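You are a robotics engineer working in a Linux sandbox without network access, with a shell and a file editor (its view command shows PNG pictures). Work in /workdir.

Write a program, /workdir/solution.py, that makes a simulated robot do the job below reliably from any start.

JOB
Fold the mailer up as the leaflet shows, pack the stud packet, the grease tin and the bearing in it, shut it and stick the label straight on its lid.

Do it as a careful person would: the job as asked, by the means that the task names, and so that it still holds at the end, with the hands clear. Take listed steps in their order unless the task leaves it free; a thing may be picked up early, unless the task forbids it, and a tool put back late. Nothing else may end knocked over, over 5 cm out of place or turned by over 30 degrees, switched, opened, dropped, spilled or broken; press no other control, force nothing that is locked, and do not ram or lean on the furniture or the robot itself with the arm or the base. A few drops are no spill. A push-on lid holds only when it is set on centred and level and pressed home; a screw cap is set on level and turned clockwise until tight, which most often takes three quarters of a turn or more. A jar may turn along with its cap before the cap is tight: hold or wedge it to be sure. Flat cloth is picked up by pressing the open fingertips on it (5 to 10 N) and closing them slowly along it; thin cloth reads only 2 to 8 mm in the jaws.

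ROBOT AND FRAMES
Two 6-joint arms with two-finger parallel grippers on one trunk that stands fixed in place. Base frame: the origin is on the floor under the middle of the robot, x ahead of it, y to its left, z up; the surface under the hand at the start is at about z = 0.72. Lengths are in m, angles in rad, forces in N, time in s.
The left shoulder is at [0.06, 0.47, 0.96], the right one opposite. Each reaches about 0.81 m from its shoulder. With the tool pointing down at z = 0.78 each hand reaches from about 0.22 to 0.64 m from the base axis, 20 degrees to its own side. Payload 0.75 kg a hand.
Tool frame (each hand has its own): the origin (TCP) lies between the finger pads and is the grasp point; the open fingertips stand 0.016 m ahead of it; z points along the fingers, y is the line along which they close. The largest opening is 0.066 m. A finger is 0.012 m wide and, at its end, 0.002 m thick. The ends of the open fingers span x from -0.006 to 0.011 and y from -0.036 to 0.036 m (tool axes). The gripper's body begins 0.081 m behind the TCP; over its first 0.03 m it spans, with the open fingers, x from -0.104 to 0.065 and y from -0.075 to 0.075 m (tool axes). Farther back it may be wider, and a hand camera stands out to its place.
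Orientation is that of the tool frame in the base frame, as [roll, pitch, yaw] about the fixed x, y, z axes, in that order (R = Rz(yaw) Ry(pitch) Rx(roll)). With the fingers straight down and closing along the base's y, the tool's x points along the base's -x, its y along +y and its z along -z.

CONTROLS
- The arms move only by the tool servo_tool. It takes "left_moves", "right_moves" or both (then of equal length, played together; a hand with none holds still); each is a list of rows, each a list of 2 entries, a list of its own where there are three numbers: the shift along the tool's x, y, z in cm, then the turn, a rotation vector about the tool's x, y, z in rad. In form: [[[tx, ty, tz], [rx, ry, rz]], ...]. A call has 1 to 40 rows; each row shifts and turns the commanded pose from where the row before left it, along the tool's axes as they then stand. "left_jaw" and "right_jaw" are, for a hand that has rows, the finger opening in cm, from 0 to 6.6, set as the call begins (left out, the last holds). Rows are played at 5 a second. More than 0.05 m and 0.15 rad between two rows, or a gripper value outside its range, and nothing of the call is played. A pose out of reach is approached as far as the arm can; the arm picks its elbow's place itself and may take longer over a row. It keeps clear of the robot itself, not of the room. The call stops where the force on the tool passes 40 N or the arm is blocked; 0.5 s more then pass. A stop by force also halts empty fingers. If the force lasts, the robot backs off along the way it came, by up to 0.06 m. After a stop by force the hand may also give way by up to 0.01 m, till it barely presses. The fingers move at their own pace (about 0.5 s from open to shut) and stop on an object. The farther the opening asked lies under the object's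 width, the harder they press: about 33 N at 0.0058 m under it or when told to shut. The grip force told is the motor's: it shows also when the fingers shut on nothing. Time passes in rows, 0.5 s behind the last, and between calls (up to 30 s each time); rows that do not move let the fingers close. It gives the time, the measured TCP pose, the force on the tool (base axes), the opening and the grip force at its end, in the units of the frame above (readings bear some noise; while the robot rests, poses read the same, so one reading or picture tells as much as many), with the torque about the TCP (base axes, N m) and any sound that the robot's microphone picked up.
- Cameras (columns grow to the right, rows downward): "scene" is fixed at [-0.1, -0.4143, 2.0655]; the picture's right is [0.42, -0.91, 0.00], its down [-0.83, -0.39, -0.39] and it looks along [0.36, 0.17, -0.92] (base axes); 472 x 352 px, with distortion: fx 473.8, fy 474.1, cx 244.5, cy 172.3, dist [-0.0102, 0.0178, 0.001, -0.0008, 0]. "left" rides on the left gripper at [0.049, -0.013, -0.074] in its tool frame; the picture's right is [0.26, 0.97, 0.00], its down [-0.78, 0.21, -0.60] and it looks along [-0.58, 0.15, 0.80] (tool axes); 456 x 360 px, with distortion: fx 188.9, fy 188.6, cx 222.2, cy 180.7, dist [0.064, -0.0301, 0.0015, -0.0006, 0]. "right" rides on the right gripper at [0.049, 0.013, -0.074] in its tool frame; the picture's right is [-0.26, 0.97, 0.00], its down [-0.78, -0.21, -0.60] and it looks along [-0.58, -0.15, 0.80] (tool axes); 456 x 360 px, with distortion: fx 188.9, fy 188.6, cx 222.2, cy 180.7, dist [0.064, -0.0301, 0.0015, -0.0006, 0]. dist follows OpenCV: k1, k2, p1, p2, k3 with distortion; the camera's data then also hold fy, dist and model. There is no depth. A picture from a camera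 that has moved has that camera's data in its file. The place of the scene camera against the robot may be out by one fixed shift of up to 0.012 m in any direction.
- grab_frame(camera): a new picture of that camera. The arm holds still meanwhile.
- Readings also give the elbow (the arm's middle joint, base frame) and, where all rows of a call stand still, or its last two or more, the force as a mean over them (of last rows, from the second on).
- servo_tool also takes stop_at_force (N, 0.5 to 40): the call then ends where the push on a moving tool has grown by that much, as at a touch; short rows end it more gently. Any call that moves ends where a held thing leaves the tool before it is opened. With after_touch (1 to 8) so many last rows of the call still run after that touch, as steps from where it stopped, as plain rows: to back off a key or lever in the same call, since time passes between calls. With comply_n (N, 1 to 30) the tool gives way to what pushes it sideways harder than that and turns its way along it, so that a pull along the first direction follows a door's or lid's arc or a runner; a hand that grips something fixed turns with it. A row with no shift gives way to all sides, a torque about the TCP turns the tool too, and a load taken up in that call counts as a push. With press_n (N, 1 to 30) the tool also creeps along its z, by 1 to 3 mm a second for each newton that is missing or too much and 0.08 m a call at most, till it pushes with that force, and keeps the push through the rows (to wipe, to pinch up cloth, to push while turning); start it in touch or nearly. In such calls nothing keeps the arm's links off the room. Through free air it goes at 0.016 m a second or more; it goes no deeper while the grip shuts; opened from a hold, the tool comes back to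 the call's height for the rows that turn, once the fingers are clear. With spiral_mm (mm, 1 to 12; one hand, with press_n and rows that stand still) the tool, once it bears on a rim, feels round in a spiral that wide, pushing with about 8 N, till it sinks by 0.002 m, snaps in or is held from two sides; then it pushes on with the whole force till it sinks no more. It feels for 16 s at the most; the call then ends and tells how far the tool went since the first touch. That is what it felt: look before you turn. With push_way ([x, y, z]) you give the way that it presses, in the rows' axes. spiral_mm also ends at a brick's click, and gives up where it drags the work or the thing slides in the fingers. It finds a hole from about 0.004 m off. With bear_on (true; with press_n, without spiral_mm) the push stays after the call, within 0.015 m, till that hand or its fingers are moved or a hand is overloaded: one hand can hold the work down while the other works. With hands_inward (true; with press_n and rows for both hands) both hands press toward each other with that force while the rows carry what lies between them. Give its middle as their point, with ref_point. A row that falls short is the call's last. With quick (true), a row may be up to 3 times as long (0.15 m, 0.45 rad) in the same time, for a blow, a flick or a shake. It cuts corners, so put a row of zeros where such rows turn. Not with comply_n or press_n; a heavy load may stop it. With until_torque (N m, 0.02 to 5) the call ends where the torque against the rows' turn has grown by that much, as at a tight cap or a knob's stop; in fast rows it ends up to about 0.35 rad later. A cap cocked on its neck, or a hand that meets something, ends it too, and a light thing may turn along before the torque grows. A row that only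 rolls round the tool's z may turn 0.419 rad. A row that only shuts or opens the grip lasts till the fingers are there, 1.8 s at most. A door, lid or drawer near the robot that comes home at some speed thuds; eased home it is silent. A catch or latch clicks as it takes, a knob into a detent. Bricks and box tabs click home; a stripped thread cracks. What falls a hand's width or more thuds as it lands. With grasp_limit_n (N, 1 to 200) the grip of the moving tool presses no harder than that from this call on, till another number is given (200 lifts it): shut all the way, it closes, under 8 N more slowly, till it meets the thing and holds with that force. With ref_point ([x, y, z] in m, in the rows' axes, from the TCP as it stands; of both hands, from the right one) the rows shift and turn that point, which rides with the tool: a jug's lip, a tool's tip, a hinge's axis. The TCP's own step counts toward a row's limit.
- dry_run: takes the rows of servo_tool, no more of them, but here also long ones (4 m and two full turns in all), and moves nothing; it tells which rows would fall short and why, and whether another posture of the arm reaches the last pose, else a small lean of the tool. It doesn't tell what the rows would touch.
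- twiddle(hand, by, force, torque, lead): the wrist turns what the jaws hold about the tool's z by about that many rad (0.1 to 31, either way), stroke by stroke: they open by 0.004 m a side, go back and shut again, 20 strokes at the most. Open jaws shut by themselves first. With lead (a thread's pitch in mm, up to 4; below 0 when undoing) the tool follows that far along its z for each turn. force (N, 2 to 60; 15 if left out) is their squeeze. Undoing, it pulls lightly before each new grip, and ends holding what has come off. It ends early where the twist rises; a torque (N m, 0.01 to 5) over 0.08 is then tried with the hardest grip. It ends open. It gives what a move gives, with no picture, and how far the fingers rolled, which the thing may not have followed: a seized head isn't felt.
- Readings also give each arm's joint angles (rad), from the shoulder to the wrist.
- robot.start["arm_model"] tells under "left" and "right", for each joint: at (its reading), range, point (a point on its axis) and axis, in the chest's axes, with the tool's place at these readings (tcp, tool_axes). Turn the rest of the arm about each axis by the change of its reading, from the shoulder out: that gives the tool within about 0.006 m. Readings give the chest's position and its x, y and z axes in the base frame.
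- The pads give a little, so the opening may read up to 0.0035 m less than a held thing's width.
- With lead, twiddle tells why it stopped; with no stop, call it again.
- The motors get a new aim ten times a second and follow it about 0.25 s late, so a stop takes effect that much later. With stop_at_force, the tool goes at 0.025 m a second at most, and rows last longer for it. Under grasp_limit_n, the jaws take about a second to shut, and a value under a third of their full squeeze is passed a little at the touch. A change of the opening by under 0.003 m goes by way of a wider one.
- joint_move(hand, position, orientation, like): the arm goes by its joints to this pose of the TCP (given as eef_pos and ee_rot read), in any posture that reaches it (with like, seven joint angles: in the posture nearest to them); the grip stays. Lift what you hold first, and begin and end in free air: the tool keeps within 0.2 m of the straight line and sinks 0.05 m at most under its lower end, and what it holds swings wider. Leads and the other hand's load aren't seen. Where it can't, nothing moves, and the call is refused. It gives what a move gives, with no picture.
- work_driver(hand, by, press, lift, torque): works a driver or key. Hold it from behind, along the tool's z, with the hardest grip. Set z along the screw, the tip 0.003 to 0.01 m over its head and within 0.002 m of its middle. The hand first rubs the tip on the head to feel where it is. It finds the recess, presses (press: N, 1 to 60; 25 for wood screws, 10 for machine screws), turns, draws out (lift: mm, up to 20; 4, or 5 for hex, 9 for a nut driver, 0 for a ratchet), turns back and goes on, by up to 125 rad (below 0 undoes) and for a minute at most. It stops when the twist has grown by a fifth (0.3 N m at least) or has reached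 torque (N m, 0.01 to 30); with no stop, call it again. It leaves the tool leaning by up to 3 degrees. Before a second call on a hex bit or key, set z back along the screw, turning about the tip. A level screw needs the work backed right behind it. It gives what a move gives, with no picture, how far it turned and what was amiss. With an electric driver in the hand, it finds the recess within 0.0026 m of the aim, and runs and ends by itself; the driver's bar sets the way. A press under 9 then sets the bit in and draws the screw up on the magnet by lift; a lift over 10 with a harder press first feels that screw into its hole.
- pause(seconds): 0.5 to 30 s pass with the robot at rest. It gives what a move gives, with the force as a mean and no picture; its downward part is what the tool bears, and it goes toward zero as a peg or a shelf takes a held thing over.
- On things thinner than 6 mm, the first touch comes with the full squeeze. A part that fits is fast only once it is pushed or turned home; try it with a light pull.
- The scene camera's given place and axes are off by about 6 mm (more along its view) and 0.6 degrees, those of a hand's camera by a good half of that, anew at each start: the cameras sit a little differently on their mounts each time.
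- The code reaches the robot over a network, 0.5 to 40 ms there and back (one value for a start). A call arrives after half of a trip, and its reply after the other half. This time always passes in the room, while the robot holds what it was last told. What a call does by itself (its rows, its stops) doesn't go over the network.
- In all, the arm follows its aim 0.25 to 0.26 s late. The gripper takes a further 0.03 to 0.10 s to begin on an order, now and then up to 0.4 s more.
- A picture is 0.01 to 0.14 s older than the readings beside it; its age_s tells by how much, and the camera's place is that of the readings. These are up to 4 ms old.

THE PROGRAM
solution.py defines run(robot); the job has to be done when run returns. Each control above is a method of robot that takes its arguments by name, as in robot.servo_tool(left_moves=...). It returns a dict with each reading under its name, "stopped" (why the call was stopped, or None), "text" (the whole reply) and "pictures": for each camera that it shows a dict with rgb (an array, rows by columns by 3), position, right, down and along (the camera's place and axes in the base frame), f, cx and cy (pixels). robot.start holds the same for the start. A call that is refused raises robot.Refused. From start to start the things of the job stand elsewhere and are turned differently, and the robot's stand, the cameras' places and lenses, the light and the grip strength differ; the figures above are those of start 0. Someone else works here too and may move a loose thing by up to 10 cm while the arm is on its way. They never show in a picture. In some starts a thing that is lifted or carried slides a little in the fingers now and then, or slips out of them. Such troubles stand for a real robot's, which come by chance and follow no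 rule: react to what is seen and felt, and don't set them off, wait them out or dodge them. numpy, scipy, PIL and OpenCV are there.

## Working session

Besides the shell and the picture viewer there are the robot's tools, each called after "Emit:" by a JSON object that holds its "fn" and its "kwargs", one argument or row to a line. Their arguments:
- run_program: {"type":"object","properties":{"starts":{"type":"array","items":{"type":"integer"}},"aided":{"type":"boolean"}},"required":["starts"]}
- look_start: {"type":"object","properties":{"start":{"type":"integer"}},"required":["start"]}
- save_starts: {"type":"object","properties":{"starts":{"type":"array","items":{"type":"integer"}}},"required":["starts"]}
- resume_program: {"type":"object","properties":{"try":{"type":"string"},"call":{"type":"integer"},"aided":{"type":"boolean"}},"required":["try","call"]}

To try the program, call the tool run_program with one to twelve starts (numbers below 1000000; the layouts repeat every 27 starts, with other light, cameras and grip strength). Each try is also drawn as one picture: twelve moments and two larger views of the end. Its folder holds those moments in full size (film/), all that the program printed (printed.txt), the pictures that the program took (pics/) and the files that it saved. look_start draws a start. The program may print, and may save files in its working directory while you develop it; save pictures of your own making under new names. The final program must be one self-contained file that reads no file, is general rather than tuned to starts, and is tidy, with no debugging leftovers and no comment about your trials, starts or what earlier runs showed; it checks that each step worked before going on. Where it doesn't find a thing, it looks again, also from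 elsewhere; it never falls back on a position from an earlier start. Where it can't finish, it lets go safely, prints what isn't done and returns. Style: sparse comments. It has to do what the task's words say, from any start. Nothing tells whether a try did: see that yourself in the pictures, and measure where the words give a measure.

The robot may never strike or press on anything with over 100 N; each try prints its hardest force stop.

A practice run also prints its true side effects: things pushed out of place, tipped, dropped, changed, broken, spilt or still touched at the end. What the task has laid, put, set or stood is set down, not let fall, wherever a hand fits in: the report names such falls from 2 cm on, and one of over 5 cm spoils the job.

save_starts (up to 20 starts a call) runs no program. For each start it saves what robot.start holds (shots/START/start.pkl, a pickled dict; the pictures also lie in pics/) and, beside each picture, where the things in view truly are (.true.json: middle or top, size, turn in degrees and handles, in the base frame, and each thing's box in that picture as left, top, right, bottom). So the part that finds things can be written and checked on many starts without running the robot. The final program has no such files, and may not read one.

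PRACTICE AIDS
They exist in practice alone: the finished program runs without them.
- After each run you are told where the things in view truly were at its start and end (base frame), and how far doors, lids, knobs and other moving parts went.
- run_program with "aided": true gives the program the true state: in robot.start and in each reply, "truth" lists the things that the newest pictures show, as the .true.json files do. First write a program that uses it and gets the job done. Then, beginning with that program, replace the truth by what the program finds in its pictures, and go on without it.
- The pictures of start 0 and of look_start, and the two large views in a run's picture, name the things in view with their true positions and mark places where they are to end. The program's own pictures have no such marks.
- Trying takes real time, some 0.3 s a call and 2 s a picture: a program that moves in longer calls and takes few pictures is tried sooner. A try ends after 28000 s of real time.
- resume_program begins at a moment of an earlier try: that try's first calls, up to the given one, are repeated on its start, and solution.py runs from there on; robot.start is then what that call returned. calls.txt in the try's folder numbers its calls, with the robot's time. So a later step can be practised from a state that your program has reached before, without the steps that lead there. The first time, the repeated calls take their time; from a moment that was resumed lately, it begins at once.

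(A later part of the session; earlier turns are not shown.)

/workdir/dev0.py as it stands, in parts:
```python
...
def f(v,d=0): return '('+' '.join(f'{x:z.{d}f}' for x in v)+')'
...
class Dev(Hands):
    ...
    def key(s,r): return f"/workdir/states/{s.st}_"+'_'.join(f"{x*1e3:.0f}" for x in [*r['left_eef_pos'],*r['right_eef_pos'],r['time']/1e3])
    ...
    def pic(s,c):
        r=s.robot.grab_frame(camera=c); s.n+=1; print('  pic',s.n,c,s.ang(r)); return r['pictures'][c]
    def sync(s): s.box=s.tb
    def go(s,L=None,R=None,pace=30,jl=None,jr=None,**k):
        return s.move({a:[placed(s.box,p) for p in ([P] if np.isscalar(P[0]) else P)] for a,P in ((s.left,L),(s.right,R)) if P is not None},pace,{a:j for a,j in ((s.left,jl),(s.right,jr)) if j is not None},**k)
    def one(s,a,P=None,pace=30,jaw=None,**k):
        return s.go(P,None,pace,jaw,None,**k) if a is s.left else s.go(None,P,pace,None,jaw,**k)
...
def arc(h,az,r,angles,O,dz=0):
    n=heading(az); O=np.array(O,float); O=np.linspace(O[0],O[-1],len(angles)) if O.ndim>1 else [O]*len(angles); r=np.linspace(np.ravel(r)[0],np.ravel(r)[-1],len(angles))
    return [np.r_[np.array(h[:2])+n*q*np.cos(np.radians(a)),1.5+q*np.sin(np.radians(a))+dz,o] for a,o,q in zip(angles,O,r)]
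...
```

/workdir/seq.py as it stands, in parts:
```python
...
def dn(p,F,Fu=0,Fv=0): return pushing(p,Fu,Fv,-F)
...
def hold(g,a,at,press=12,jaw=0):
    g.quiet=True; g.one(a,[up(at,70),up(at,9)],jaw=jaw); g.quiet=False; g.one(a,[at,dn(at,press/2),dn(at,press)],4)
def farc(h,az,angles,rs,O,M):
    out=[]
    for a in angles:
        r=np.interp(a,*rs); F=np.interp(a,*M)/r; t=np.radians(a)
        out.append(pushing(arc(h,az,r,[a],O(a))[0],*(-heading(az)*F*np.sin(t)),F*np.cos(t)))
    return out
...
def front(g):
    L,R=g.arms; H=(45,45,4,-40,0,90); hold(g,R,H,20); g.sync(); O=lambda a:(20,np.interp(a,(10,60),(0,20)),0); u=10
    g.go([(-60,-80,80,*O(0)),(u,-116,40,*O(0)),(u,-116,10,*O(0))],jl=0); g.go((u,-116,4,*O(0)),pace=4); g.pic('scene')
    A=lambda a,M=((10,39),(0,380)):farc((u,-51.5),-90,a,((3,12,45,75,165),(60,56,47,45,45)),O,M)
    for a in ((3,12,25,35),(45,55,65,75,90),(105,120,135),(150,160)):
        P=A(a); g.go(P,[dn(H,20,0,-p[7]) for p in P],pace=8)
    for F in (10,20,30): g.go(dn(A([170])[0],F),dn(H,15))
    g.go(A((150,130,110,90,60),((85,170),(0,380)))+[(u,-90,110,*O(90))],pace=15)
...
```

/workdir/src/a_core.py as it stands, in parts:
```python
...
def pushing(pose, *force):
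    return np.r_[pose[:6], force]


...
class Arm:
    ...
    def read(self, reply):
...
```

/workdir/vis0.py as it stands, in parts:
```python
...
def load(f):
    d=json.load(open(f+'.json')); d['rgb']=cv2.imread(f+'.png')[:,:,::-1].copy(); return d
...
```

```bash
cd /workdir && ls && cat src/a_core.py
```

```text
__pycache__
blank0.py
cal007.pkl
calx.pkl
dev0.py
exp_a.py
fake.py
fiterr.py
fiterr2.py
fitff.py
fitk.py
kin0.py
last.sh
lib0.py
mk.sh
mkcal.py
mont.py
pics
runs
seq.py
shots
solution.py
src
start0
states
v
vis0.py
"""Fold the mailer, pack it, shut it and label it.

Lengths are in mm and z counts from the table top. A hand's pose is
(x, y, z, lean_x, lean_y, spin): where its fingertips are, how far the fingers
lean from straight down toward x and y, and their turn about the vertical, in degrees.
"""
import cv2
import numpy as np
from scipy.ndimage import gaussian_filter1d, map_coordinates
from scipy.optimize import least_squares

TABLE = 720.0
TIP = np.array([2.5, 0.0, 16.0])
JOINTS = [0, 1, 3, 4, 5, 6]
FRICTION = np.array([5.0, 11.0, 7.5, 3.5, 3.0, 5.0]) / 1000
STIFFNESS = np.array([100, 250, 240, 50, 150, 40]) * 1000.0
DOWN = np.diag([-1.0, 1.0, -1.0])
# Spread of an arm's errors: joint zeros, base shift and tilt, link lengths, camera shift and turn.
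SPREAD = np.r_[[0.015] * 3, [0.05] * 3, [5.0] * 3, [0.006] * 2, [3.0] * 2, [4.0] * 3, [0.006] * 3]


class Failed(Exception):
    pass


def turn(vector):
    return cv2.Rodrigues(np.asarray(vector, float))[0]


def turn_of(rotation):
    skew = np.array([rotation[2, 1] - rotation[1, 2], rotation[0, 2] - rotation[2, 0], rotation[1, 0] - rotation[0, 1]])
    if np.trace(rotation) > 2.9999:
        return skew / 2
    return cv2.Rodrigues(np.ascontiguousarray(rotation))[0].ravel()


def frame(position=(0, 0, 0), rotation=np.eye(3)):
    result = np.eye(4)
    result[:3, :3], result[:3, 3] = rotation, position
    return result


def flat(x, y, yaw):
    return frame((x, y, 0), turn((0, 0, np.radians(yaw))))


def nudge(six):
    return frame(six[:3], turn(six[3:]))


def inverse(a):
    return frame(-a[:3, 3] @ a[:3, :3], a[:3, :3].T)


def carry(a, points):
    return np.asarray(points, float) @ a[:3, :3].T + a[:3, 3]


def heading(degrees):
    return np.array([np.cos(np.radians(degrees)), np.sin(np.radians(degrees))])


def bearing(vector):
    return np.degrees(np.arctan2(vector[1], vector[0]))


def wrap(degrees, period=360):
    return (degrees + period / 2) % period - period / 2


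def pose_frame(pose):
    lean_x, lean_y, spin = np.radians(pose[3:6])
    return frame(pose[:3], turn((lean_y, -lean_x, 0)) @ turn((0, 0, spin)) @ DOWN)


def full(pose):
    return np.r_[pose, np.zeros(9 - len(pose))]


def shifted(pose, *by):
    return full(pose) + full(by)


def pushing(pose, *force):
    return np.r_[pose[:6], force]


def frame_pose(a, near):
    """The pose of a fingertip frame, with the spin that lies nearest to near."""
    lean = a[:2, 2] * np.arccos(np.clip(-a[2, 2], -1, 1)) / max(np.hypot(*a[:2, 2]), 1e-9)
    spin = bearing(-turn((-lean[1], lean[0], 0)) @ a[:3, 0])
    return np.r_[a[:3, 3], np.degrees(lean), near + wrap(spin - near), 0, 0, 0]


def swing(point, axis, degrees):
    rotation = turn(np.asarray(axis) * np.radians(degrees))
    return frame(point - rotation @ point, rotation)


def swung(pose, point, axis, degrees):
    return frame_pose(swing(point, axis, degrees) @ pose_frame(pose), pose[5])


def placed(place, pose):
    """A pose given in the axes of a thing at place = (x, y, yaw), in the table's axes."""
    a, pose = flat(*place), full(pose)
    return np.r_[carry(a, pose[:3]), a[:2, :2] @ pose[3:5], pose[5] + place[2], a[:3, :3] @ pose[6:]]


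def relative(place, pose):
    return placed((*inverse(flat(*place))[:2, 3], -place[2]), pose)


class Arm:
    """One arm's kinematics, its calibrated errors and what it was last told."""

    def __init__(self, name, start):
        model = start["arm_model"][name]
        chest = np.array(start["chest position"]) * 1000 - (0, 0, TABLE)
        self.name = name
        self.side = -1 if name == "left" else 1
        self.zero = np.array(model["at"])[JOINTS]
        self.limits = np.array(model["range"])[JOINTS]
        self.points = np.array(model["point"])[JOINTS] * 1000 + chest
        axes = np.array(model["axis"])[JOINTS]
        self.axes = axes / np.linalg.norm(axes, axis=1)[:, None]
        u, _, v = np.linalg.svd(np.array(model["tool_axes"]).T)
        self.home = frame(np.array(model["tcp"]) * 1000 + chest, u @ v)
        self.errors = np.zeros(len(SPREAD))
        self.read(start)
        self.restart()

    def chain(self, q):
        a, points, axes = np.eye(4), [], []
        for point, axis, angle in zip(self.points, self.axes, q - self.zero):
            points.append(carry(a, point))
            axes.append(a[:3, :3] @ axis)
            rotation = turn(axis * angle)
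            a = a @ frame(point - rotation @ point, rotation)
        return a @ self.home, np.array(points), np.array(axes)

    def tool(self, q, errors=None):
        """Where the tool truly is at these joint readings."""
        e = self.errors if errors is None else errors
        a, p, _ = self.chain(q + e[:6])
        a[:3, 3] += (e[11] * (p[2] - p[1]) + e[12] * (p[4] - p[2])) / 300 - p[1]
        return frame(p[1] + e[6:9], turn((e[9], e[10], 0))) @ a

    def solve(self, goal, q, errors=None):
        q = q.copy()
        for _ in range(40):
            a = self.tool(q, errors)
            miss = np.r_[goal[:3, 3] - a[:3, 3], 300 * turn_of(goal[:3, :3] @ a[:3, :3].T)]
            if np.abs(miss).max() < 0.03:
                break
            _, points, axes = self.chain(q)
            jacobian = np.hstack([np.cross(axes, a[:3, 3] - points), 300 * axes])
            step = np.linalg.solve(jacobian @ jacobian.T + 20 * np.eye(6), jacobian @ miss)
            q = np.clip(q + step / max(1, np.abs(step).max() / 0.3), *self.limits.T)
        return q, np.abs(miss).max()

    def joints_for(self, pose, q):
        return self.solve(pose_frame(pose) @ frame(-TIP), q)

    def sag(self, q, push):
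        """How far the joints yield to the arm's weight and to the hand's push."""
        a, p, axes = self.chain(q)
        wrist = np.cross(axes, p[4] - p)[:, 2]
        tool = np.cross(axes, a[:3, 3] - p)
        return (wrist * (0, 25, 34, 0, 0, 0) + tool[:, 2] * (0, 16, 6, 20, 0, 0)) * 1e-6 + tool @ push / STIFFNESS

    def read(self, reply):
        roll, pitch, yaw = reply[self.name + "_ee_rot"]
        rotation = turn((0, 0, yaw)) @ turn((0, pitch, 0)) @ turn((roll, 0, 0))
        self.reading = frame(np.array(reply[self.name + "_eef_pos"]) * 1000 - (0, 0, TABLE), rotation)
        angles = np.array(reply[self.name + "_joint angles"])[JOINTS]
        self.q = self.solve(self.reading, angles, 0 * SPREAD)[0]
        self.force = np.array(reply[self.name + "_ft_force"])
        self.opening = reply[self.name + "_opening"] * 1000

    def restart(self):
        """Take the measured pose as the commanded one."""
        self.command = self.reading
        self.aim_q = self.q
        self.way = np.zeros(6)
        self.trim = np.zeros(6)
        self.aim = self.pose()

    def pose(self):
        return frame_pose(self.tool(self.q) @ frame(TIP), np.degrees(self.side * (self.q[0] - self.q[5])))

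    def row_to(self, q):
        """The row that brings the soft joints to q, leading them by their sag and friction."""
        self.way = np.clip(self.way + (q - self.aim_q) / 0.001, -1, 1)
        self.aim_q = q
        goal = self.chain(q + self.sag(q, self.aim[6:]) + FRICTION * self.way + self.trim)[0]
        step = inverse(self.command) @ goal
        self.command = goal
        return [(step[:3, 3] / 10).tolist(), turn_of(step[:3, :3]).tolist()]


class Hands:
    """Moves both arms along paths of poses."""

    def __init__(self, robot):
        self.robot = robot
        self.left, self.right = self.arms = [Arm(name, robot.start) for name in ("left", "right")]
        self.reply = robot.start

    def call(self, control, **arguments):
        self.reply = getattr(self.robot, control)(**arguments)
        for arm in self.arms:
            arm.read(self.reply)
        return self.reply

    def plan(self, paths, pace):
        """Poses and joints row by row, in step for all the arms given."""
        plans = {arm: [(arm.aim, arm.aim_q)] for arm in paths}
        for leg in range(max(map(len, paths.values()))):
            ends = {arm: (plans[arm][-1][0], path[min(leg, len(path) - 1)]) for arm, path in paths.items()}
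            count = max(max(np.linalg.norm((b - a)[:3]) / pace, np.linalg.norm((b - a)[3:6]) / 6.5, 1) for a, b in ends.values())
            for arm, (a, b) in ends.items():
                for pose in np.linspace(a, b, int(np.ceil(count)) + 1)[1:]:
                    q, miss = arm.joints_for(pose, plans[arm][-1][1])
                    if miss > 2:
                        raise Failed(f"the {arm.name} hand can't reach {np.round(pose)}")
                    plans[arm].append((pose, q))
        return {arm: rows[1:] for arm, rows in plans.items()}

    def move(self, paths, pace=30, jaws=None, **options):
        """Follow the paths at pace mm a row. Tells whether a stop that was asked for ended it."""
        jaws = jaws or {}
        paths = {arm: [full(p) for p in ([path] if np.isscalar(path[0]) else path)] for arm, path in {**{a: a.aim for a in jaws}, **paths}.items()}
        plans = self.plan(paths, pace)
        options.update({arm.name + "_jaw": opening / 10 for arm, opening in jaws.items()})
        for first in range(0, max(map(len, plans.values())), 40):
            for arm, rows in plans.items():
                options[arm.name + "_moves"] = moves = []
                for pose, q in rows[first:first + 40]:
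                    arm.trim *= np.exp(-np.abs(q - arm.aim_q) / 0.2)
                    arm.aim = pose
                    moves.append(arm.row_to(q))
            reply = self.call("servo_tool", **options)
            if reply["stopped"] or "short" in reply["text"]:
                for arm in plans:
                    arm.restart()
                if reply["stopped"] and "stop_at_force" in options:
                    return True
                raise Failed(reply["stopped"] or "a hand fell short of its aim")
        return False

    def settle(self, arm, within=0.8, tries=3):
        """Trim the command until the fingertips are at their aim."""
        for _ in range(tries):
            if np.linalg.norm((arm.pose() - arm.aim)[:3]) < within:
                break
            miss = arm.aim_q - arm.q
            wrong = np.abs(miss) > (0.001, 0.001, 0.0015, 0.003, 0.003, 0.01)
            arm.trim += miss * (wrong & (miss * arm.way > 0))
            arm.way = np.where(wrong, np.sign(miss), arm.way)
            self.move({arm: arm.aim})

    def anchor(self, arm, pose):
        """Go to a pose by an absolute order, so that the commanded pose is known."""
        q = self.plan({arm: [full(pose)]}, 60)[arm][-1][1]
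        goal = arm.chain(q)[0]
        angles = [np.arctan2(goal[2, 1], goal[2, 2]), -np.arcsin(goal[2, 0]), np.arctan2(goal[1, 0], goal[0, 0])]
        self.call("joint_move", hand=arm.name, position=((goal[:3, 3] + (0, 0, TABLE)) / 1000).tolist(),
                  orientation=[float(a) for a in angles], like=np.insert(q, 2, 0).tolist())
        arm.restart()
        if not self.reply["stopped"]:
            arm.command, arm.aim, arm.aim_q = goal, full(pose), q
```

```bash
cd /workdir && cat dev0.py && cat seq.py && cat mk.sh && cat fake.py && cat solution.py && cat last.sh
```

```text
import sys,pickle,re,os; sys.path.insert(0,'/workdir/src')
from a_core import *
np.set_printoptions(suppress=True,precision=1,linewidth=200)
def f(v,d=0): return '('+' '.join(f'{x:z.{d}f}' for x in v)+')'
KEEP=('command','aim','aim_q','way','trim')
class Dev(Hands):
    def __init__(s,robot,st):
        sys.stdout=open('out.txt','w',buffering=1); s.st=st
        if 'arm_model' not in robot.start: robot.start['arm_model']=pickle.load(open(f'/workdir/shots/{st}/start.pkl','rb'))['arm_model']
        super().__init__(robot); s.n=0; s.quiet=False; s.fine=0; s.T={}; s.shown={}
        cal=pickle.load(open('/workdir/calx.pkl','rb'))
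        for a in s.arms: a.errors=cal[st,a.name]; a.restart()
        if os.path.exists(s.key(robot.start)):
            A,s.box,s.tb,s.T,s.n=pickle.load(open(s.key(robot.start),'rb')); print('resumed at',s.n)
            for a,d in zip(s.arms,A): a.__dict__.update(d)
        else: s.box=np.zeros(3); s.ang(robot.start); s.box=s.tb
    def key(s,r): return f"/workdir/states/{s.st}_"+'_'.join(f"{x*1e3:.0f}" for x in [*r['left_eef_pos'],*r['right_eef_pos'],r['time']/1e3])
    def call(s,control,**k):
        r=super().call(control,**k); s.n+=1; an=s.ang(r,not s.quiet)
        extra={a:b for a,b in r.items() if not a.startswith(('left_','right_','chest','text','time','truth','pictures','stopped','left joints','right joints','stops so'))}
        if not s.quiet or extra or r['stopped']:
            print(f"#{s.n}",*[f"{a.name[0].upper()}{f(relative(s.box,a.aim)[:3])} e{f((relative(s.box,a.pose())-relative(s.box,a.aim))[:5 if s.fine else 3],s.fine)} F{f(a.force@flat(*s.box)[:3,:3])}"+(f" o{a.opening:.0f}" if .5<a.opening<65 else '') for a in s.arms if a.name+'_moves' in k],an,r['stopped'] or '',extra or '')
        pickle.dump(([{k:getattr(a,k) for k in KEEP} for a in s.arms],s.box,s.tb,s.T,s.n),open(s.key(r),'wb'))
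        return r
    def ang(s,r,show=True):
        T={t['name']:t for t in r.get('truth',[])}; m=T.get('mailer'); s.T.update(T); o=[]
        if m:
            s.tb=np.array([m['centre'][0]*1000,m['centre'][1]*1000,m['yaw']]); d=relative(s.box,np.r_[s.tb[:2],0,0,0,s.tb[2]])[[0,1,5]]
            if np.abs(d).max()>1.5 or m['tilt']: o.append('M'+f(d)+('t%d'%m['tilt'] if m['tilt'] else ''))
        else: o.append('M?')
        for n,t in sorted(T.items()):
            if show and 'now' in t and abs(t['now']-s.shown.get(n,0))>1.5: s.shown[n]=t['now']; o.append(''.join(w[0] for w in n.split()[1:])+f"={t['now']:.0f}")
        return ' '.join(o)
    def pic(s,c):
        r=s.robot.grab_frame(camera=c); s.n+=1; print('  pic',s.n,c,s.ang(r)); return r['pictures'][c]
    def sync(s): s.box=s.tb
    def go(s,L=None,R=None,pace=30,jl=None,jr=None,**k):
        return s.move({a:[placed(s.box,p) for p in ([P] if np.isscalar(P[0]) else P)] for a,P in ((s.left,L),(s.right,R)) if P is not None},pace,{a:j for a,j in ((s.left,jl),(s.right,jr)) if j is not None},**k)
    def one(s,a,P=None,pace=30,jaw=None,**k):
        return s.go(P,None,pace,jaw,None,**k) if a is s.left else s.go(None,P,pace,None,jaw,**k)
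    def pinch(s,a,edge,az,spin,tilt=0,top=30,gap=4,grip=8,press=15,l0=-2.4):
        n=np.r_[heading(az),0]; ax=np.cross(n,(0,0,1)); piv=np.r_[edge,3]+n*(gap-66)
        p0=np.r_[piv+n*33,0,0,spin]; p0=swung(p0,piv,n,tilt); p0[2]+=5*abs(np.sin(np.radians(tilt)))
        P=lambda phi,dz,F=0:shifted(swung(p0,piv+n*gap/2,ax,phi),0,0,dz,0,0,0,0,0,-F)
        q=s.quiet; s.quiet=True
        s.quiet=False; s.fine=1; s.one(a,[P(l0,60),P(l0,7)],jaw=66); s.one(a,P(l0,0),3); s.pic(a.name); s.one(a,[P(l0,0,press/2),P(l0,0,press)],3); s.pic(a.name); s.fine=0; s.one(a,jaw=0,grasp_limit_n=grip); assert a.opening>55
        s.one(a,[P(x,-1,press) for x in np.linspace(0,top,8)],3)
        s.quiet=True; s.one(a,P(top,0,3),jaw=66,grasp_limit_n=200); s.quiet=False; s.one(a,[P(top,30),P(0,80)],15); s.quiet=q
def arc(h,az,r,angles,O,dz=0):
    n=heading(az); O=np.array(O,float); O=np.linspace(O[0],O[-1],len(angles)) if O.ndim>1 else [O]*len(angles); r=np.linspace(np.ravel(r)[0],np.ravel(r)[-1],len(angles))
    return [np.r_[np.array(h[:2])+n*q*np.cos(np.radians(a)),1.5+q*np.sin(np.radians(a))+dz,o] for a,o,q in zip(angles,O,r)]
def guarded(fn):
    def run(robot):
        import traceback
        try: fn(robot)
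        except Exception as e: print('EXC',repr(e),[(f.name,f.lineno) for f in traceback.extract_tb(e.__traceback__)])
    return run
from dev0 import *
U,V,Z=np.eye(3)
def mir(P):
    return full(P)*(-1,1,1,-1,1,-1,-1,1,1)+full((0,0,0,0,0,180)) if np.isscalar(P[0]) else [mir(p) for p in P]
def low(pose,opening):
    pose=np.array(pose,float); y=pose_frame(pose)[:3,1]; y=y*np.sign(y[2]); pose[:3]+=y*opening/2; return pose
def up(p,dz): return shifted(p,0,0,dz)
def dn(p,F,Fu=0,Fv=0): return pushing(p,Fu,Fv,-F)
def drag(g,a,at,to):
    g.quiet=True; g.one(a,[up(at,70),up(at,9)],jaw=66); g.one(a,[at,dn(at,8)],4)
    g.box=np.array(to,float); g.one(a,dn(at,8),10); g.quiet=False; g.one(a,[at,up(at,70)],15); g.sync()
def hold(g,a,at,press=12,jaw=0):
    g.quiet=True; g.one(a,[up(at,70),up(at,9)],jaw=jaw); g.quiet=False; g.one(a,[at,dn(at,press/2),dn(at,press)],4)
def farc(h,az,angles,rs,O,M):
    out=[]
    for a in angles:
        r=np.interp(a,*rs); F=np.interp(a,*M)/r; t=np.radians(a)
        out.append(pushing(arc(h,az,r,[a],O(a))[0],*(-heading(az)*F*np.sin(t)),F*np.cos(t)))
    return out
def prep(g):
    L,R=g.arms
    g.anchor(L,(300,250,200,0,0,0)); g.anchor(R,(300,-300,200,0,0,0)); g.quiet=True
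    for n,to in (('bearing',(565,290)),('grease tin',(520,335))):
        p=np.array(g.T[n]['centre'][:2])*1000
        g.move({L:[(*p,60,0,0,0),(*p,5,0,0,0)]},20,{L:66}); g.move({},jaws={L:0})
        g.move({L:[(*p,50,0,0,0),(*to,50,0,0,90),(*to,6,0,0,90)]},20); g.move({},jaws={L:66}); g.move({L:[(*to,60,0,0,90)]})
    g.move({L:(380,330,150,0,0,0)}); g.pic('scene')
    drag(g,R,(80,0,3,0,0,180),(382,78,-90)); g.go(R=(300,-12,120,-45,0,90))
def pinches(g):
    L,R=g.arms
    g.pinch(L,(-30,-111.5),-90,0,gap=2.5,grip=11,press=20,tilt=15,top=35); g.sync()
    g.pinch(L,(-128,168),180,90,grip=8,press=15,tilt=-25,top=32); g.sync()
def G(w,t): return swung(swung(np.array([110,176,1.5,-90,0,-90]),np.array([77,0,1.5]),-V,w),np.array([0,51.5,1.5]),U,t)
BP=[]
for t in np.arange(0,176,5):
    p=G(40-70*t/170,t); p[5]=BP[-1][5]+wrap(p[5]-BP[-1][5]) if BP else p[5]; BP.append(p)
FAR=(185,0,4,-20,0,0)
def front(g):
    L,R=g.arms; H=(45,45,4,-40,0,90); hold(g,R,H,20); g.sync(); O=lambda a:(20,np.interp(a,(10,60),(0,20)),0); u=10
    g.go([(-60,-80,80,*O(0)),(u,-116,40,*O(0)),(u,-116,10,*O(0))],jl=0); g.go((u,-116,4,*O(0)),pace=4); g.pic('scene')
    A=lambda a,M=((10,39),(0,380)):farc((u,-51.5),-90,a,((3,12,45,75,165),(60,56,47,45,45)),O,M)
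    for a in ((3,12,25,35),(45,55,65,75,90),(105,120,135),(150,160)):
        P=A(a); g.go(P,[dn(H,20,0,-p[7]) for p in P],pace=8)
    for F in (10,20,30): g.go(dn(A([170])[0],F),dn(H,15))
    g.go(A((150,130,110,90,60),((85,170),(0,380)))+[(u,-90,110,*O(90))],pace=15)
H1=(65,8,4,-45,0,90)
def back1(g):
    L,R=g.arms; P=BP; g.go(R=(45,45,30,-40,0,90),pace=10)
    hold(g,R,H1,15); g.sync(); g.quiet=True
    g.go(mir([(134,150,100,-50,0,90),(134,150,100,-50,0,-90),low((134,176,10,-50,0,-90),24)]),jl=24)
    g.go(mir([low((134,176,3.5,-50,0,-90),24),low((120,176,3.5,-50,0,-90),24),P[0]]),pace=5); g.quiet=False
    g.go(jl=0,grasp_limit_n=12); g.pic('scene')
    g.go(mir(P[1:20])); g.go(mir(P[18:7:-1]))
def back2(g):
    L,R=g.arms; P=BP
    g.go(R=[(70,8,15,-45,0,90),(150,8,60,-45,0,90)],pace=15); hold(g,R,FAR,22,66); g.sync(); g.pic('scene')
    g.go(mir(P[9:25])); g.go(mir(P[25:30])); g.call('pause',seconds=10)
    g.go(mir(P[28:14:-1])); g.go(jl=40,grasp_limit_n=200); g.go(mir(shifted(P[15],50))); g.pic('scene'); g.call('pause',seconds=.5)
#!/bin/bash
# mk.sh call 'code'
printf "import sys; sys.path.insert(0,'/workdir')\nfrom seq import *\n@guarded\ndef run(robot):\n    g=Dev(robot,2); L,R=g.arms\n    $2\n" > /workdir/solution.py
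python3 /workdir/fake.py 2 $1
"""dry run of solution.py on an ideal robot: checks reach and row limits. usage: fake.py start [statefile-run call]"""
import sys,pickle,os,glob,numpy as np; sys.path.insert(0,'/workdir'); sys.path.insert(0,'/workdir/src')
import dev0; from dev0 import *
st=int(sys.argv[1]); N=int(sys.argv[2]) if len(sys.argv)>2 else 0; out=sys.stdout
class R: start=pickle.load(open(f'/workdir/shots/{st}/start.pkl','rb'))
import json; R.start['truth']=sum([ (lambda d:d if isinstance(d,list) else d['things'])(json.load(open(x))) for x in glob.glob(f'/workdir/shots/{st}/pics/*.true.json')],[])
os.chdir('/tmp'); init=Dev.__init__
def ini(s,robot,st):
    init(s,robot,st); sys.stdout=out
    for x in sorted(glob.glob(f'/workdir/states/{st}_*'),key=os.path.getmtime)[::-1] if N else []:
        A,box,tb,T,n=pickle.load(open(x,'rb'))
        if n==N:
            s.box,s.tb,s.T,s.n=box,tb,T,n
            for a,d in zip(s.arms,A): a.__dict__.update(d); a.q=a.aim_q
            break
def call(s,control,**k):
    s.n+=1
    for a in s.arms:
        for t,r in k.get(a.name+'_moves',[]):
            if np.linalg.norm(t)>5 or np.linalg.norm(r)>.15: print('row too long',s.n,t,r)
        if a.name+'_moves' in k:
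            a.q=a.aim_q
            if os.environ.get('Q'): print(s.n,a.name,f(a.aim),f(np.degrees(a.q)))
    s.reply={'stopped':None,'text':''}; return s.reply
row=Arm.row_to
def row_to(a,q):
    if np.abs(q-a.aim_q).max()>.35: print('joint jump',a.name,f(a.aim),f(np.degrees(q)),f(np.degrees(q-a.aim_q)))
    return row(a,q)
Arm.row_to=row_to
def pic(s,c): s.n+=1
Dev.__init__,Dev.call,Dev.pic,Dev.sync=ini,call,pic,lambda s:None
import runpy; runpy.run_path('/workdir/solution.py')['run'](R); print('dry ok')
import sys; sys.path.insert(0,'/workdir')
from seq import *
@guarded
def run(robot):
    g=Dev(robot,2); L,R=g.arms
    pinches(g); front(g); back1(g); back2(g)
#!/bin/bash
# last.sh [cols] [scale]: show out.txt of newest run, montage of its pictures
d=$(ls -d /workdir/runs/* | tail -1); echo $d; cat $d/out.txt | cut -c1-${W:-220}; tail -5 $d/printed.txt | cut -c1-300
python3 /workdir/mont.py /workdir/v/a.png ${1:-3} ${2:-1} $(ls $d/pics/*.png | grep -v '/000_' | tail -${N:-12}) 2>/dev/null
```

View /workdir/start0/pics/000_scene.png

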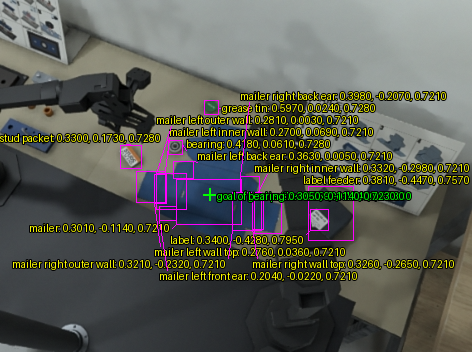

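```bash
cd /workdir && ls v runs; cat shots/2/pics/000_scene.true.json | head -c 6000; echo; cat runs/024_start2/out.txt | cut -c1-200; ls runs/024_start2 runs/024_start2/pics
```

```text
runs:
003_start0
004_start0
005_start22
006_start2
007_start2
007_start6
008_start2
009_start2
010_start2
011_start2
012_start2
013_start2
014_start2
015_start2
016_start2
017_start2
018_start2
019_start2
020_start2
021_start2
022_start2
023_start2
024_start2
025_start2

v:
a.png
all0.png
all1.png
all2.png
b.png
r0.png
s0.png
{"time_s": 0.0, "things": [{"name": "mailer", "centre": [0.304, -0.015, 0.721], "size": [0.176, 0.103, 0.003], "yaw": -96.0, "tilt": 0, "foot_top_z": [0.72, 0.723], "box": [190, 169, 246, 214]}, {"name": "stud packet", "centre": [0.252, 0.296, 0.728], "size": [0.07, 0.036, 0.016], "yaw": -146.0, "tilt": 0, "foot_top_z": [0.72, 0.736], "box": [127, 166, 140, 186]}, {"name": "mailer inside", "top": [0.308, -0.015, 0.723], "size": [0.132, 0.076], "yaw": -96.0}, {"name": "grease tin", "centre": [0.475, 0.259, 0.728], "size": [0.045, 0.045, 0.016], "yaw": -122.0, "tilt": 0, "foot_top_z": [0.72, 0.736], "box": [162, 123, 174, 135]}, {"name": "bearing", "centre": [0.42, 0.137, 0.728], "size": [0.042, 0.042, 0.016], "yaw": 145.0, "tilt": 0, "foot_top_z": [0.72, 0.736], "box": [186, 145, 197, 157]}, {"name": "label", "centre": [0.411, -0.496, 0.795], "size": [0.05, 0.075, 0.0], "yaw": -84.0, "tilt": 0, "foot_top_z": [0.795, 0.796], "box": [354, 188, 371, 209]}, {"name": "mailer right back ear", "centre": [0.373, -0.131, 0.721], "handles": [[0.367, -0.147, 0.721]], "moves": "turns", "axis": [-0.99, 0.11, 0.0], "pivot": [0.377, -0.108, 0.721], "now": 0.0, "shut_open": [90.0, 0.0], "box": [245, 175, 262, 192]}, {"name": "mailer right lid wing", "centre": [0.455, -0.131, 0.721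], "handles": [[0.463, -0.154, 0.721]], "moves": "turns", "axis": [-0.99, 0.11, 0.0], "pivot": [0.456, -0.109, 0.721], "now": 0.0, "shut_open": [90.0, 0.0], "box": [251, 157, 271, 173]}, {"name": "mailer right wall top", "centre": [0.288, -0.167, 0.721], "moves": "turns", "axis": [-0.99, 0.11, 0.0], "pivot": [0.288, -0.163, 0.721], "now": -0.0, "shut_open": [90.0, 0.0], "box": [249, 196, 263, 221]}, {"name": "mailer right inner wall", "centre": [0.284, -0.2, 0.721], "handles": [[0.282, -0.222, 0.721]], "moves": "turns", "axis": [-0.99, 0.11, 0.0], "pivot": [0.288, -0.17, 0.721], "now": -0.0, "shut_open": [90.0, 0.0], "box": [251, 197, 278, 227]}, {"name": "mailer right outer wall", "centre": [0.291, -0.133, 0.721], "moves": "turns", "axis": [-0.99, 0.11, 0.0], "pivot": [0.295, -0.103, 0.721], "now": -0.0, "shut_open": [90.0, 0.0], "box": [234, 189, 262, 221]}, {"name": "mailer back wall", "centre": [0.386, -0.024, 0.721], "moves": "turns", "axis": [-0.11, -0.99, 0.0], "pivot": [0.355, -0.021, 0.721], "now": -0.0, "shut_open": [90.0, 0.0], "box": [204, 156, 253, 188]}, {"name": "mailer left inner wall", "centre": [0.324, 0.17, 0.721], "handles": [[0.326, 0.192, 0.721]], "moves": "turns", "axis": [0.99, -0.11, 0.0], "pivot": [0.321, 0.14, 0.721], "now": -0.0, "shut_open": [90.0, 0.0], "box": [161, 157, 187, 185]}, {"name": "mailer lid", "centre": [0.466, -0.032, 0.721], "moves": "turns", "axis": [-0.11, -0.99, 0.0], "pivot": [0.416, -0.027, 0.721], "now": -0.0, "shut_open": [90.0, 0.0], "box": [214, 137, 259, 173]}, {"name": "mailer left wall top", "centre": [0.321, 0.137, 0.721], "moves": "turns", "axis": [0.99, -0.11, 0.0], "pivot": [0.32, 0.133, 0.721], "now": -0.0, "shut_open": [90.0, 0.0], "box": [174, 163, 188, 186]}, {"name": "mailer right front ear", "centre": [0.213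, -0.113, 0.721], "handles": [[0.215, -0.131, 0.721]], "moves": "turns", "axis": [-0.99, 0.11, 0.0], "pivot": [0.213, -0.091, 0.721], "now": -0.0, "shut_open": [90.0, 0.0], "box": [227, 214, 244, 228]}]}
#1   
#2   
  pic 14 scene 
#18 R(80 0 73) e(1 1 -3) F(0 1 -2) M(14 -13 0)  
#19 R(300 -12 120) e(0 1 0) F(-2 4 -2)   
#23 L(-30 -75 21) e(-9 -8 -17) F(0 -4 5) M(-8 2 -2)  
#25 L(-30 -81 84) e(1 -2 -1) F(4 2 -2) M(2 31 -2)  
EXC Failed("the left hand can't reach [571. 151.  18.  27.  25.  -8.   0.   0. -15.]") [('run', 55), ('run', 6), ('prep', 30), ('pinch', 47), ('one', 40), ('go', 38), ('move', 234), ('plan', 226)]
runs/024_start2:
calls.txt
film
film.png
out.txt
pics
printed.txt
solution.py

runs/024_start2/pics:
000_left.json
000_left.png
000_right.json
000_right.png
000_scene.json
000_scene.png
019_scene.json
019_scene.png
```

```bash
cd /workdir && rm -rf states && mkdir states && python3 - <<'E'
s=open('dev0.py').read()
s=s.replace("""        if os.path.exists(s.key(robot.start)):
            A,s.box,s.tb,s.T,s.n=pickle.load(open(s.key(robot.start),'rb')); print('resumed at',s.n)
""","""        if robot.start['time']>0.5:
            num=lambda k:np.array([float(x) for x in os.path.basename(k).split('_')[1:]]); me=num(s.key(robot.start))
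            k=min(glob.glob(f'/workdir/states/{st}_*'),key=lambda k:(round(np.abs(num(k)-me).sum(),1),-os.path.getmtime(k)))
            A,s.box,s.tb,s.T,s.n=pickle.load(open(k,'rb')); print('resumed at',s.n,f(num(k)-me,1))
""").replace("import sys,pickle,re,os;","import sys,pickle,re,os,glob;").replace('f"{x*1e3:.0f}"','f"{x*1e3:.1f}"')
s=s.replace("""        s.quiet=False; s.fine=1; s.one(a,[P(l0,60),P(l0,7)],jaw=66); s.one(a,P(l0,0),3); s.pic(a.name); s.one(a,[P(l0,0,press/2),P(l0,0,press)],3); s.pic(a.name); s.fine=0; s.one(a,jaw=0,grasp_limit_n=grip); assert a.opening>55
""","""        s.quiet=True; s.one(a,[P(l0,60),P(l0,7)],jaw=66); s.quiet=False; s.fine=1; s.one(a,[P(l0,0),P(l0,0,press/2),P(l0,0,press)],3); s.fine=0; s.one(a,jaw=0,grasp_limit_n=grip); assert a.opening>45
""")
open('dev0.py','w').write(s)
s=open('seq.py').read()
a=s.index('def front(g)'); b=s.index('H1=')
s=s[:a]+'''def front(g):
    L,R=g.arms; H=(30,42,4,-40,0,90); hold(g,R,H,20); g.sync(); O=lambda a:(15,np.interp(a,(10,60),(10,20)),0); u=30; g.fine=1
    g.go([(-60,-80,80,*O(0)),(u,-118,40,*O(0)),(u,-118,8,*O(0))],jl=0); g.go((u,-118,1,*O(0),0,0,-2),pace=4); g.pic('scene')
    def pin(a,N,M):
        t=np.radians(a); return pushing(arc((u,-51.5),-90,62,[a],O(a))[0],0,N*np.cos(t)+M*np.sin(t),M*np.cos(t)-N*np.sin(t))
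    both=lambda P,pace=8:g.go(P,[dn(H,20,0,-p[7]*.6) for p in P],pace=pace)
    both([pin(0,5,-2),pin(0,10,-2),pin(0,15,-2)],3)
    both([pin(0,15,2),pin(5,15,5),pin(10,15,7)],3); both([pin(20,15,7)],3); both([pin(30,15,7)],3); g.fine=0
    A=lambda a,M=((10,39),(380,380)):farc((u,-51.5),-90,a,((35,45,75,165),(60,47,45,45)),O,M)
    for a in ((35,45),(55,65,75,90),(105,120,135),(150,160)): both(A(a))
    for F in (10,20): g.go(dn(A([170])[0],F),dn(H,15))
    g.go(A((150,130,110,90,60),((85,170),(0,380)))+[(u,-90,110,*O(90))],pace=15)
'''+s[b:]
s=s.replace("(382,78,-90)); g.go(R=(300,-12,120,-45,0,90))","(408,78,-90))")
open('seq.py','w').write(s)
E
./mk.sh 0 'prep(g); front(g)'
```

```text
dry ok
```

Emit:
{"fn": "run_program", "kwargs": {
  "starts": [2],
  "aided": true
}}

```text
start 2: the program ran to its end; ended at 68 s after 34 calls; force stops 0; side effects: kit box is still touched; picture: runs/026_start2/film.png
truly, at the start (base frame, m): mailer middle [0.304, -0.015, 0.721], turned -96.0 degrees; stud packet middle [0.252, 0.296, 0.728], turned -146.0 degrees; mailer inside top [0.308, -0.015, 0.723], turned -96.0 degrees; grease tin middle [0.475, 0.259, 0.728], turned -122.0 degrees; bearing middle [0.42, 0.137, 0.728], turned 145.0 degrees; label middle [0.411, -0.496, 0.795], turned -84.0 degrees; mailer right back ear middle [0.373, -0.131, 0.721], turned to 0.0 degrees (shut 90.0, open 0.0); mailer right lid wing middle [0.455, -0.131, 0.721], turned to 0.0 degrees (shut 90.0, open 0.0); mailer right wall top middle [0.288, -0.167, 0.721], turned to -0.0 degrees (shut 90.0, open 0.0); mailer right inner wall middle [0.284, -0.2, 0.721], turned to -0.0 degrees (shut 90.0, open 0.0); mailer right outer wall middle [0.291, -0.133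, 0.721], turned to -0.0 degrees (shut 90.0, open 0.0); mailer back wall middle [0.386, -0.024, 0.721], turned to -0.0 degrees (shut 90.0, open 0.0); mailer left inner wall middle [0.324, 0.17, 0.721], turned to -0.0 degrees (shut 90.0, open 0.0); mailer lid middle [0.466, -0.032, 0.721], turned to -0.0 degrees (shut 90.0, open 0.0); mailer left wall top middle [0.321, 0.137, 0.721], turned to -0.0 degrees (shut 90.0, open 0.0); mailer right front ear middle [0.213, -0.113, 0.721], turned to -0.0 degrees (shut 90.0, open 0.0)
truly, at the end (base frame, m): mailer middle [0.39, 0.066, 0.721], turned -88.0 degrees; stud packet middle [0.252, 0.296, 0.728], turned -146.0 degrees; mailer inside top [0.394, 0.066, 0.723], turned -88.0 degrees; grease tin middle [0.525, 0.334, 0.728], turned -32.0 degrees; bearing middle [0.57, 0.287, 0.728], turned -125.0 degrees; label middle [0.411, -0.496, 0.795], turned -84.0 degrees; mailer back wall middle [0.473, 0.069, 0.722], turned to 0.2 degrees (shut 90.0, open 0.0); mailer right back ear middle [0.475, -0.038, 0.722], turned to 0.1 degrees (shut 90.0, open 0.0); mailer right outer wall middle [0.395, -0.053, 0.722], turned to 0.1 degrees (shut 90.0, open 0.0); mailer right wall top middle [0.396, -0.087, 0.722], turned to 0.0 degrees (shut 90.0, open 0.0); mailer lid middle [0.553, 0.072, 0.722], turned to -0.1 degrees (shut 90.0, open 0.0); mailer front wall middle [0.309, 0.063, 0.723], turned to 3.5 degrees (shut 90.0, open 0.0); mailer right lid wing middle [0.556, -0.027, 0.722], turned to 0.0 degrees (shut 90.0, open 0.0); mailer right front ear middle [0.314, -0.044, 0.723], turned to 0.0 degrees (shut 90.0, open 0.0); mailer right inner wall middle [0.397, -0.12, 0.722], turned to -0.0 degrees (shut 90.0, open 0.0); mailer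 left back ear middle [0.467, 0.176, 0.722], turned to 0.4 degrees (shut 90.0, open 0.0)
truly, parts that move: mailer right back ear turns from 90 (shut) to 0 (open) degrees: 0 at the start, 0 to 0.1 on the way, 0.1 at the end; mailer right lid wing turns from 90 (shut) to 0 (open) degrees: 0 at the start, 0 to 0 on the way, 0 at the end; mailer right wall top turns from 90 (shut) to 0 (open) degrees: -0 at the start, -0 to -0 on the way, 0 at the end; mailer right inner wall turns from 90 (shut) to 0 (open) degrees: -0 at the start, -0 to -0 on the way, -0 at the end; mailer right outer wall turns from 90 (shut) to 0 (open) degrees: -0 at the start, -0 to 0.1 on the way, 0.1 at the end; mailer back wall turns from 90 (shut) to 0 (open) degrees: -0 at the start, -0 to 0.4 on the way, 0.2 at the end; mailer left inner wall turns from 90 (shut) to 0 (open) degrees: -0 at the start, -0 to -0 on the way, -0 at the end; mailer lid turns from 90 (shut) to 0 (open) degrees: -0 at the start, -0.1 to -0 on the way, -0.1 at the end
```

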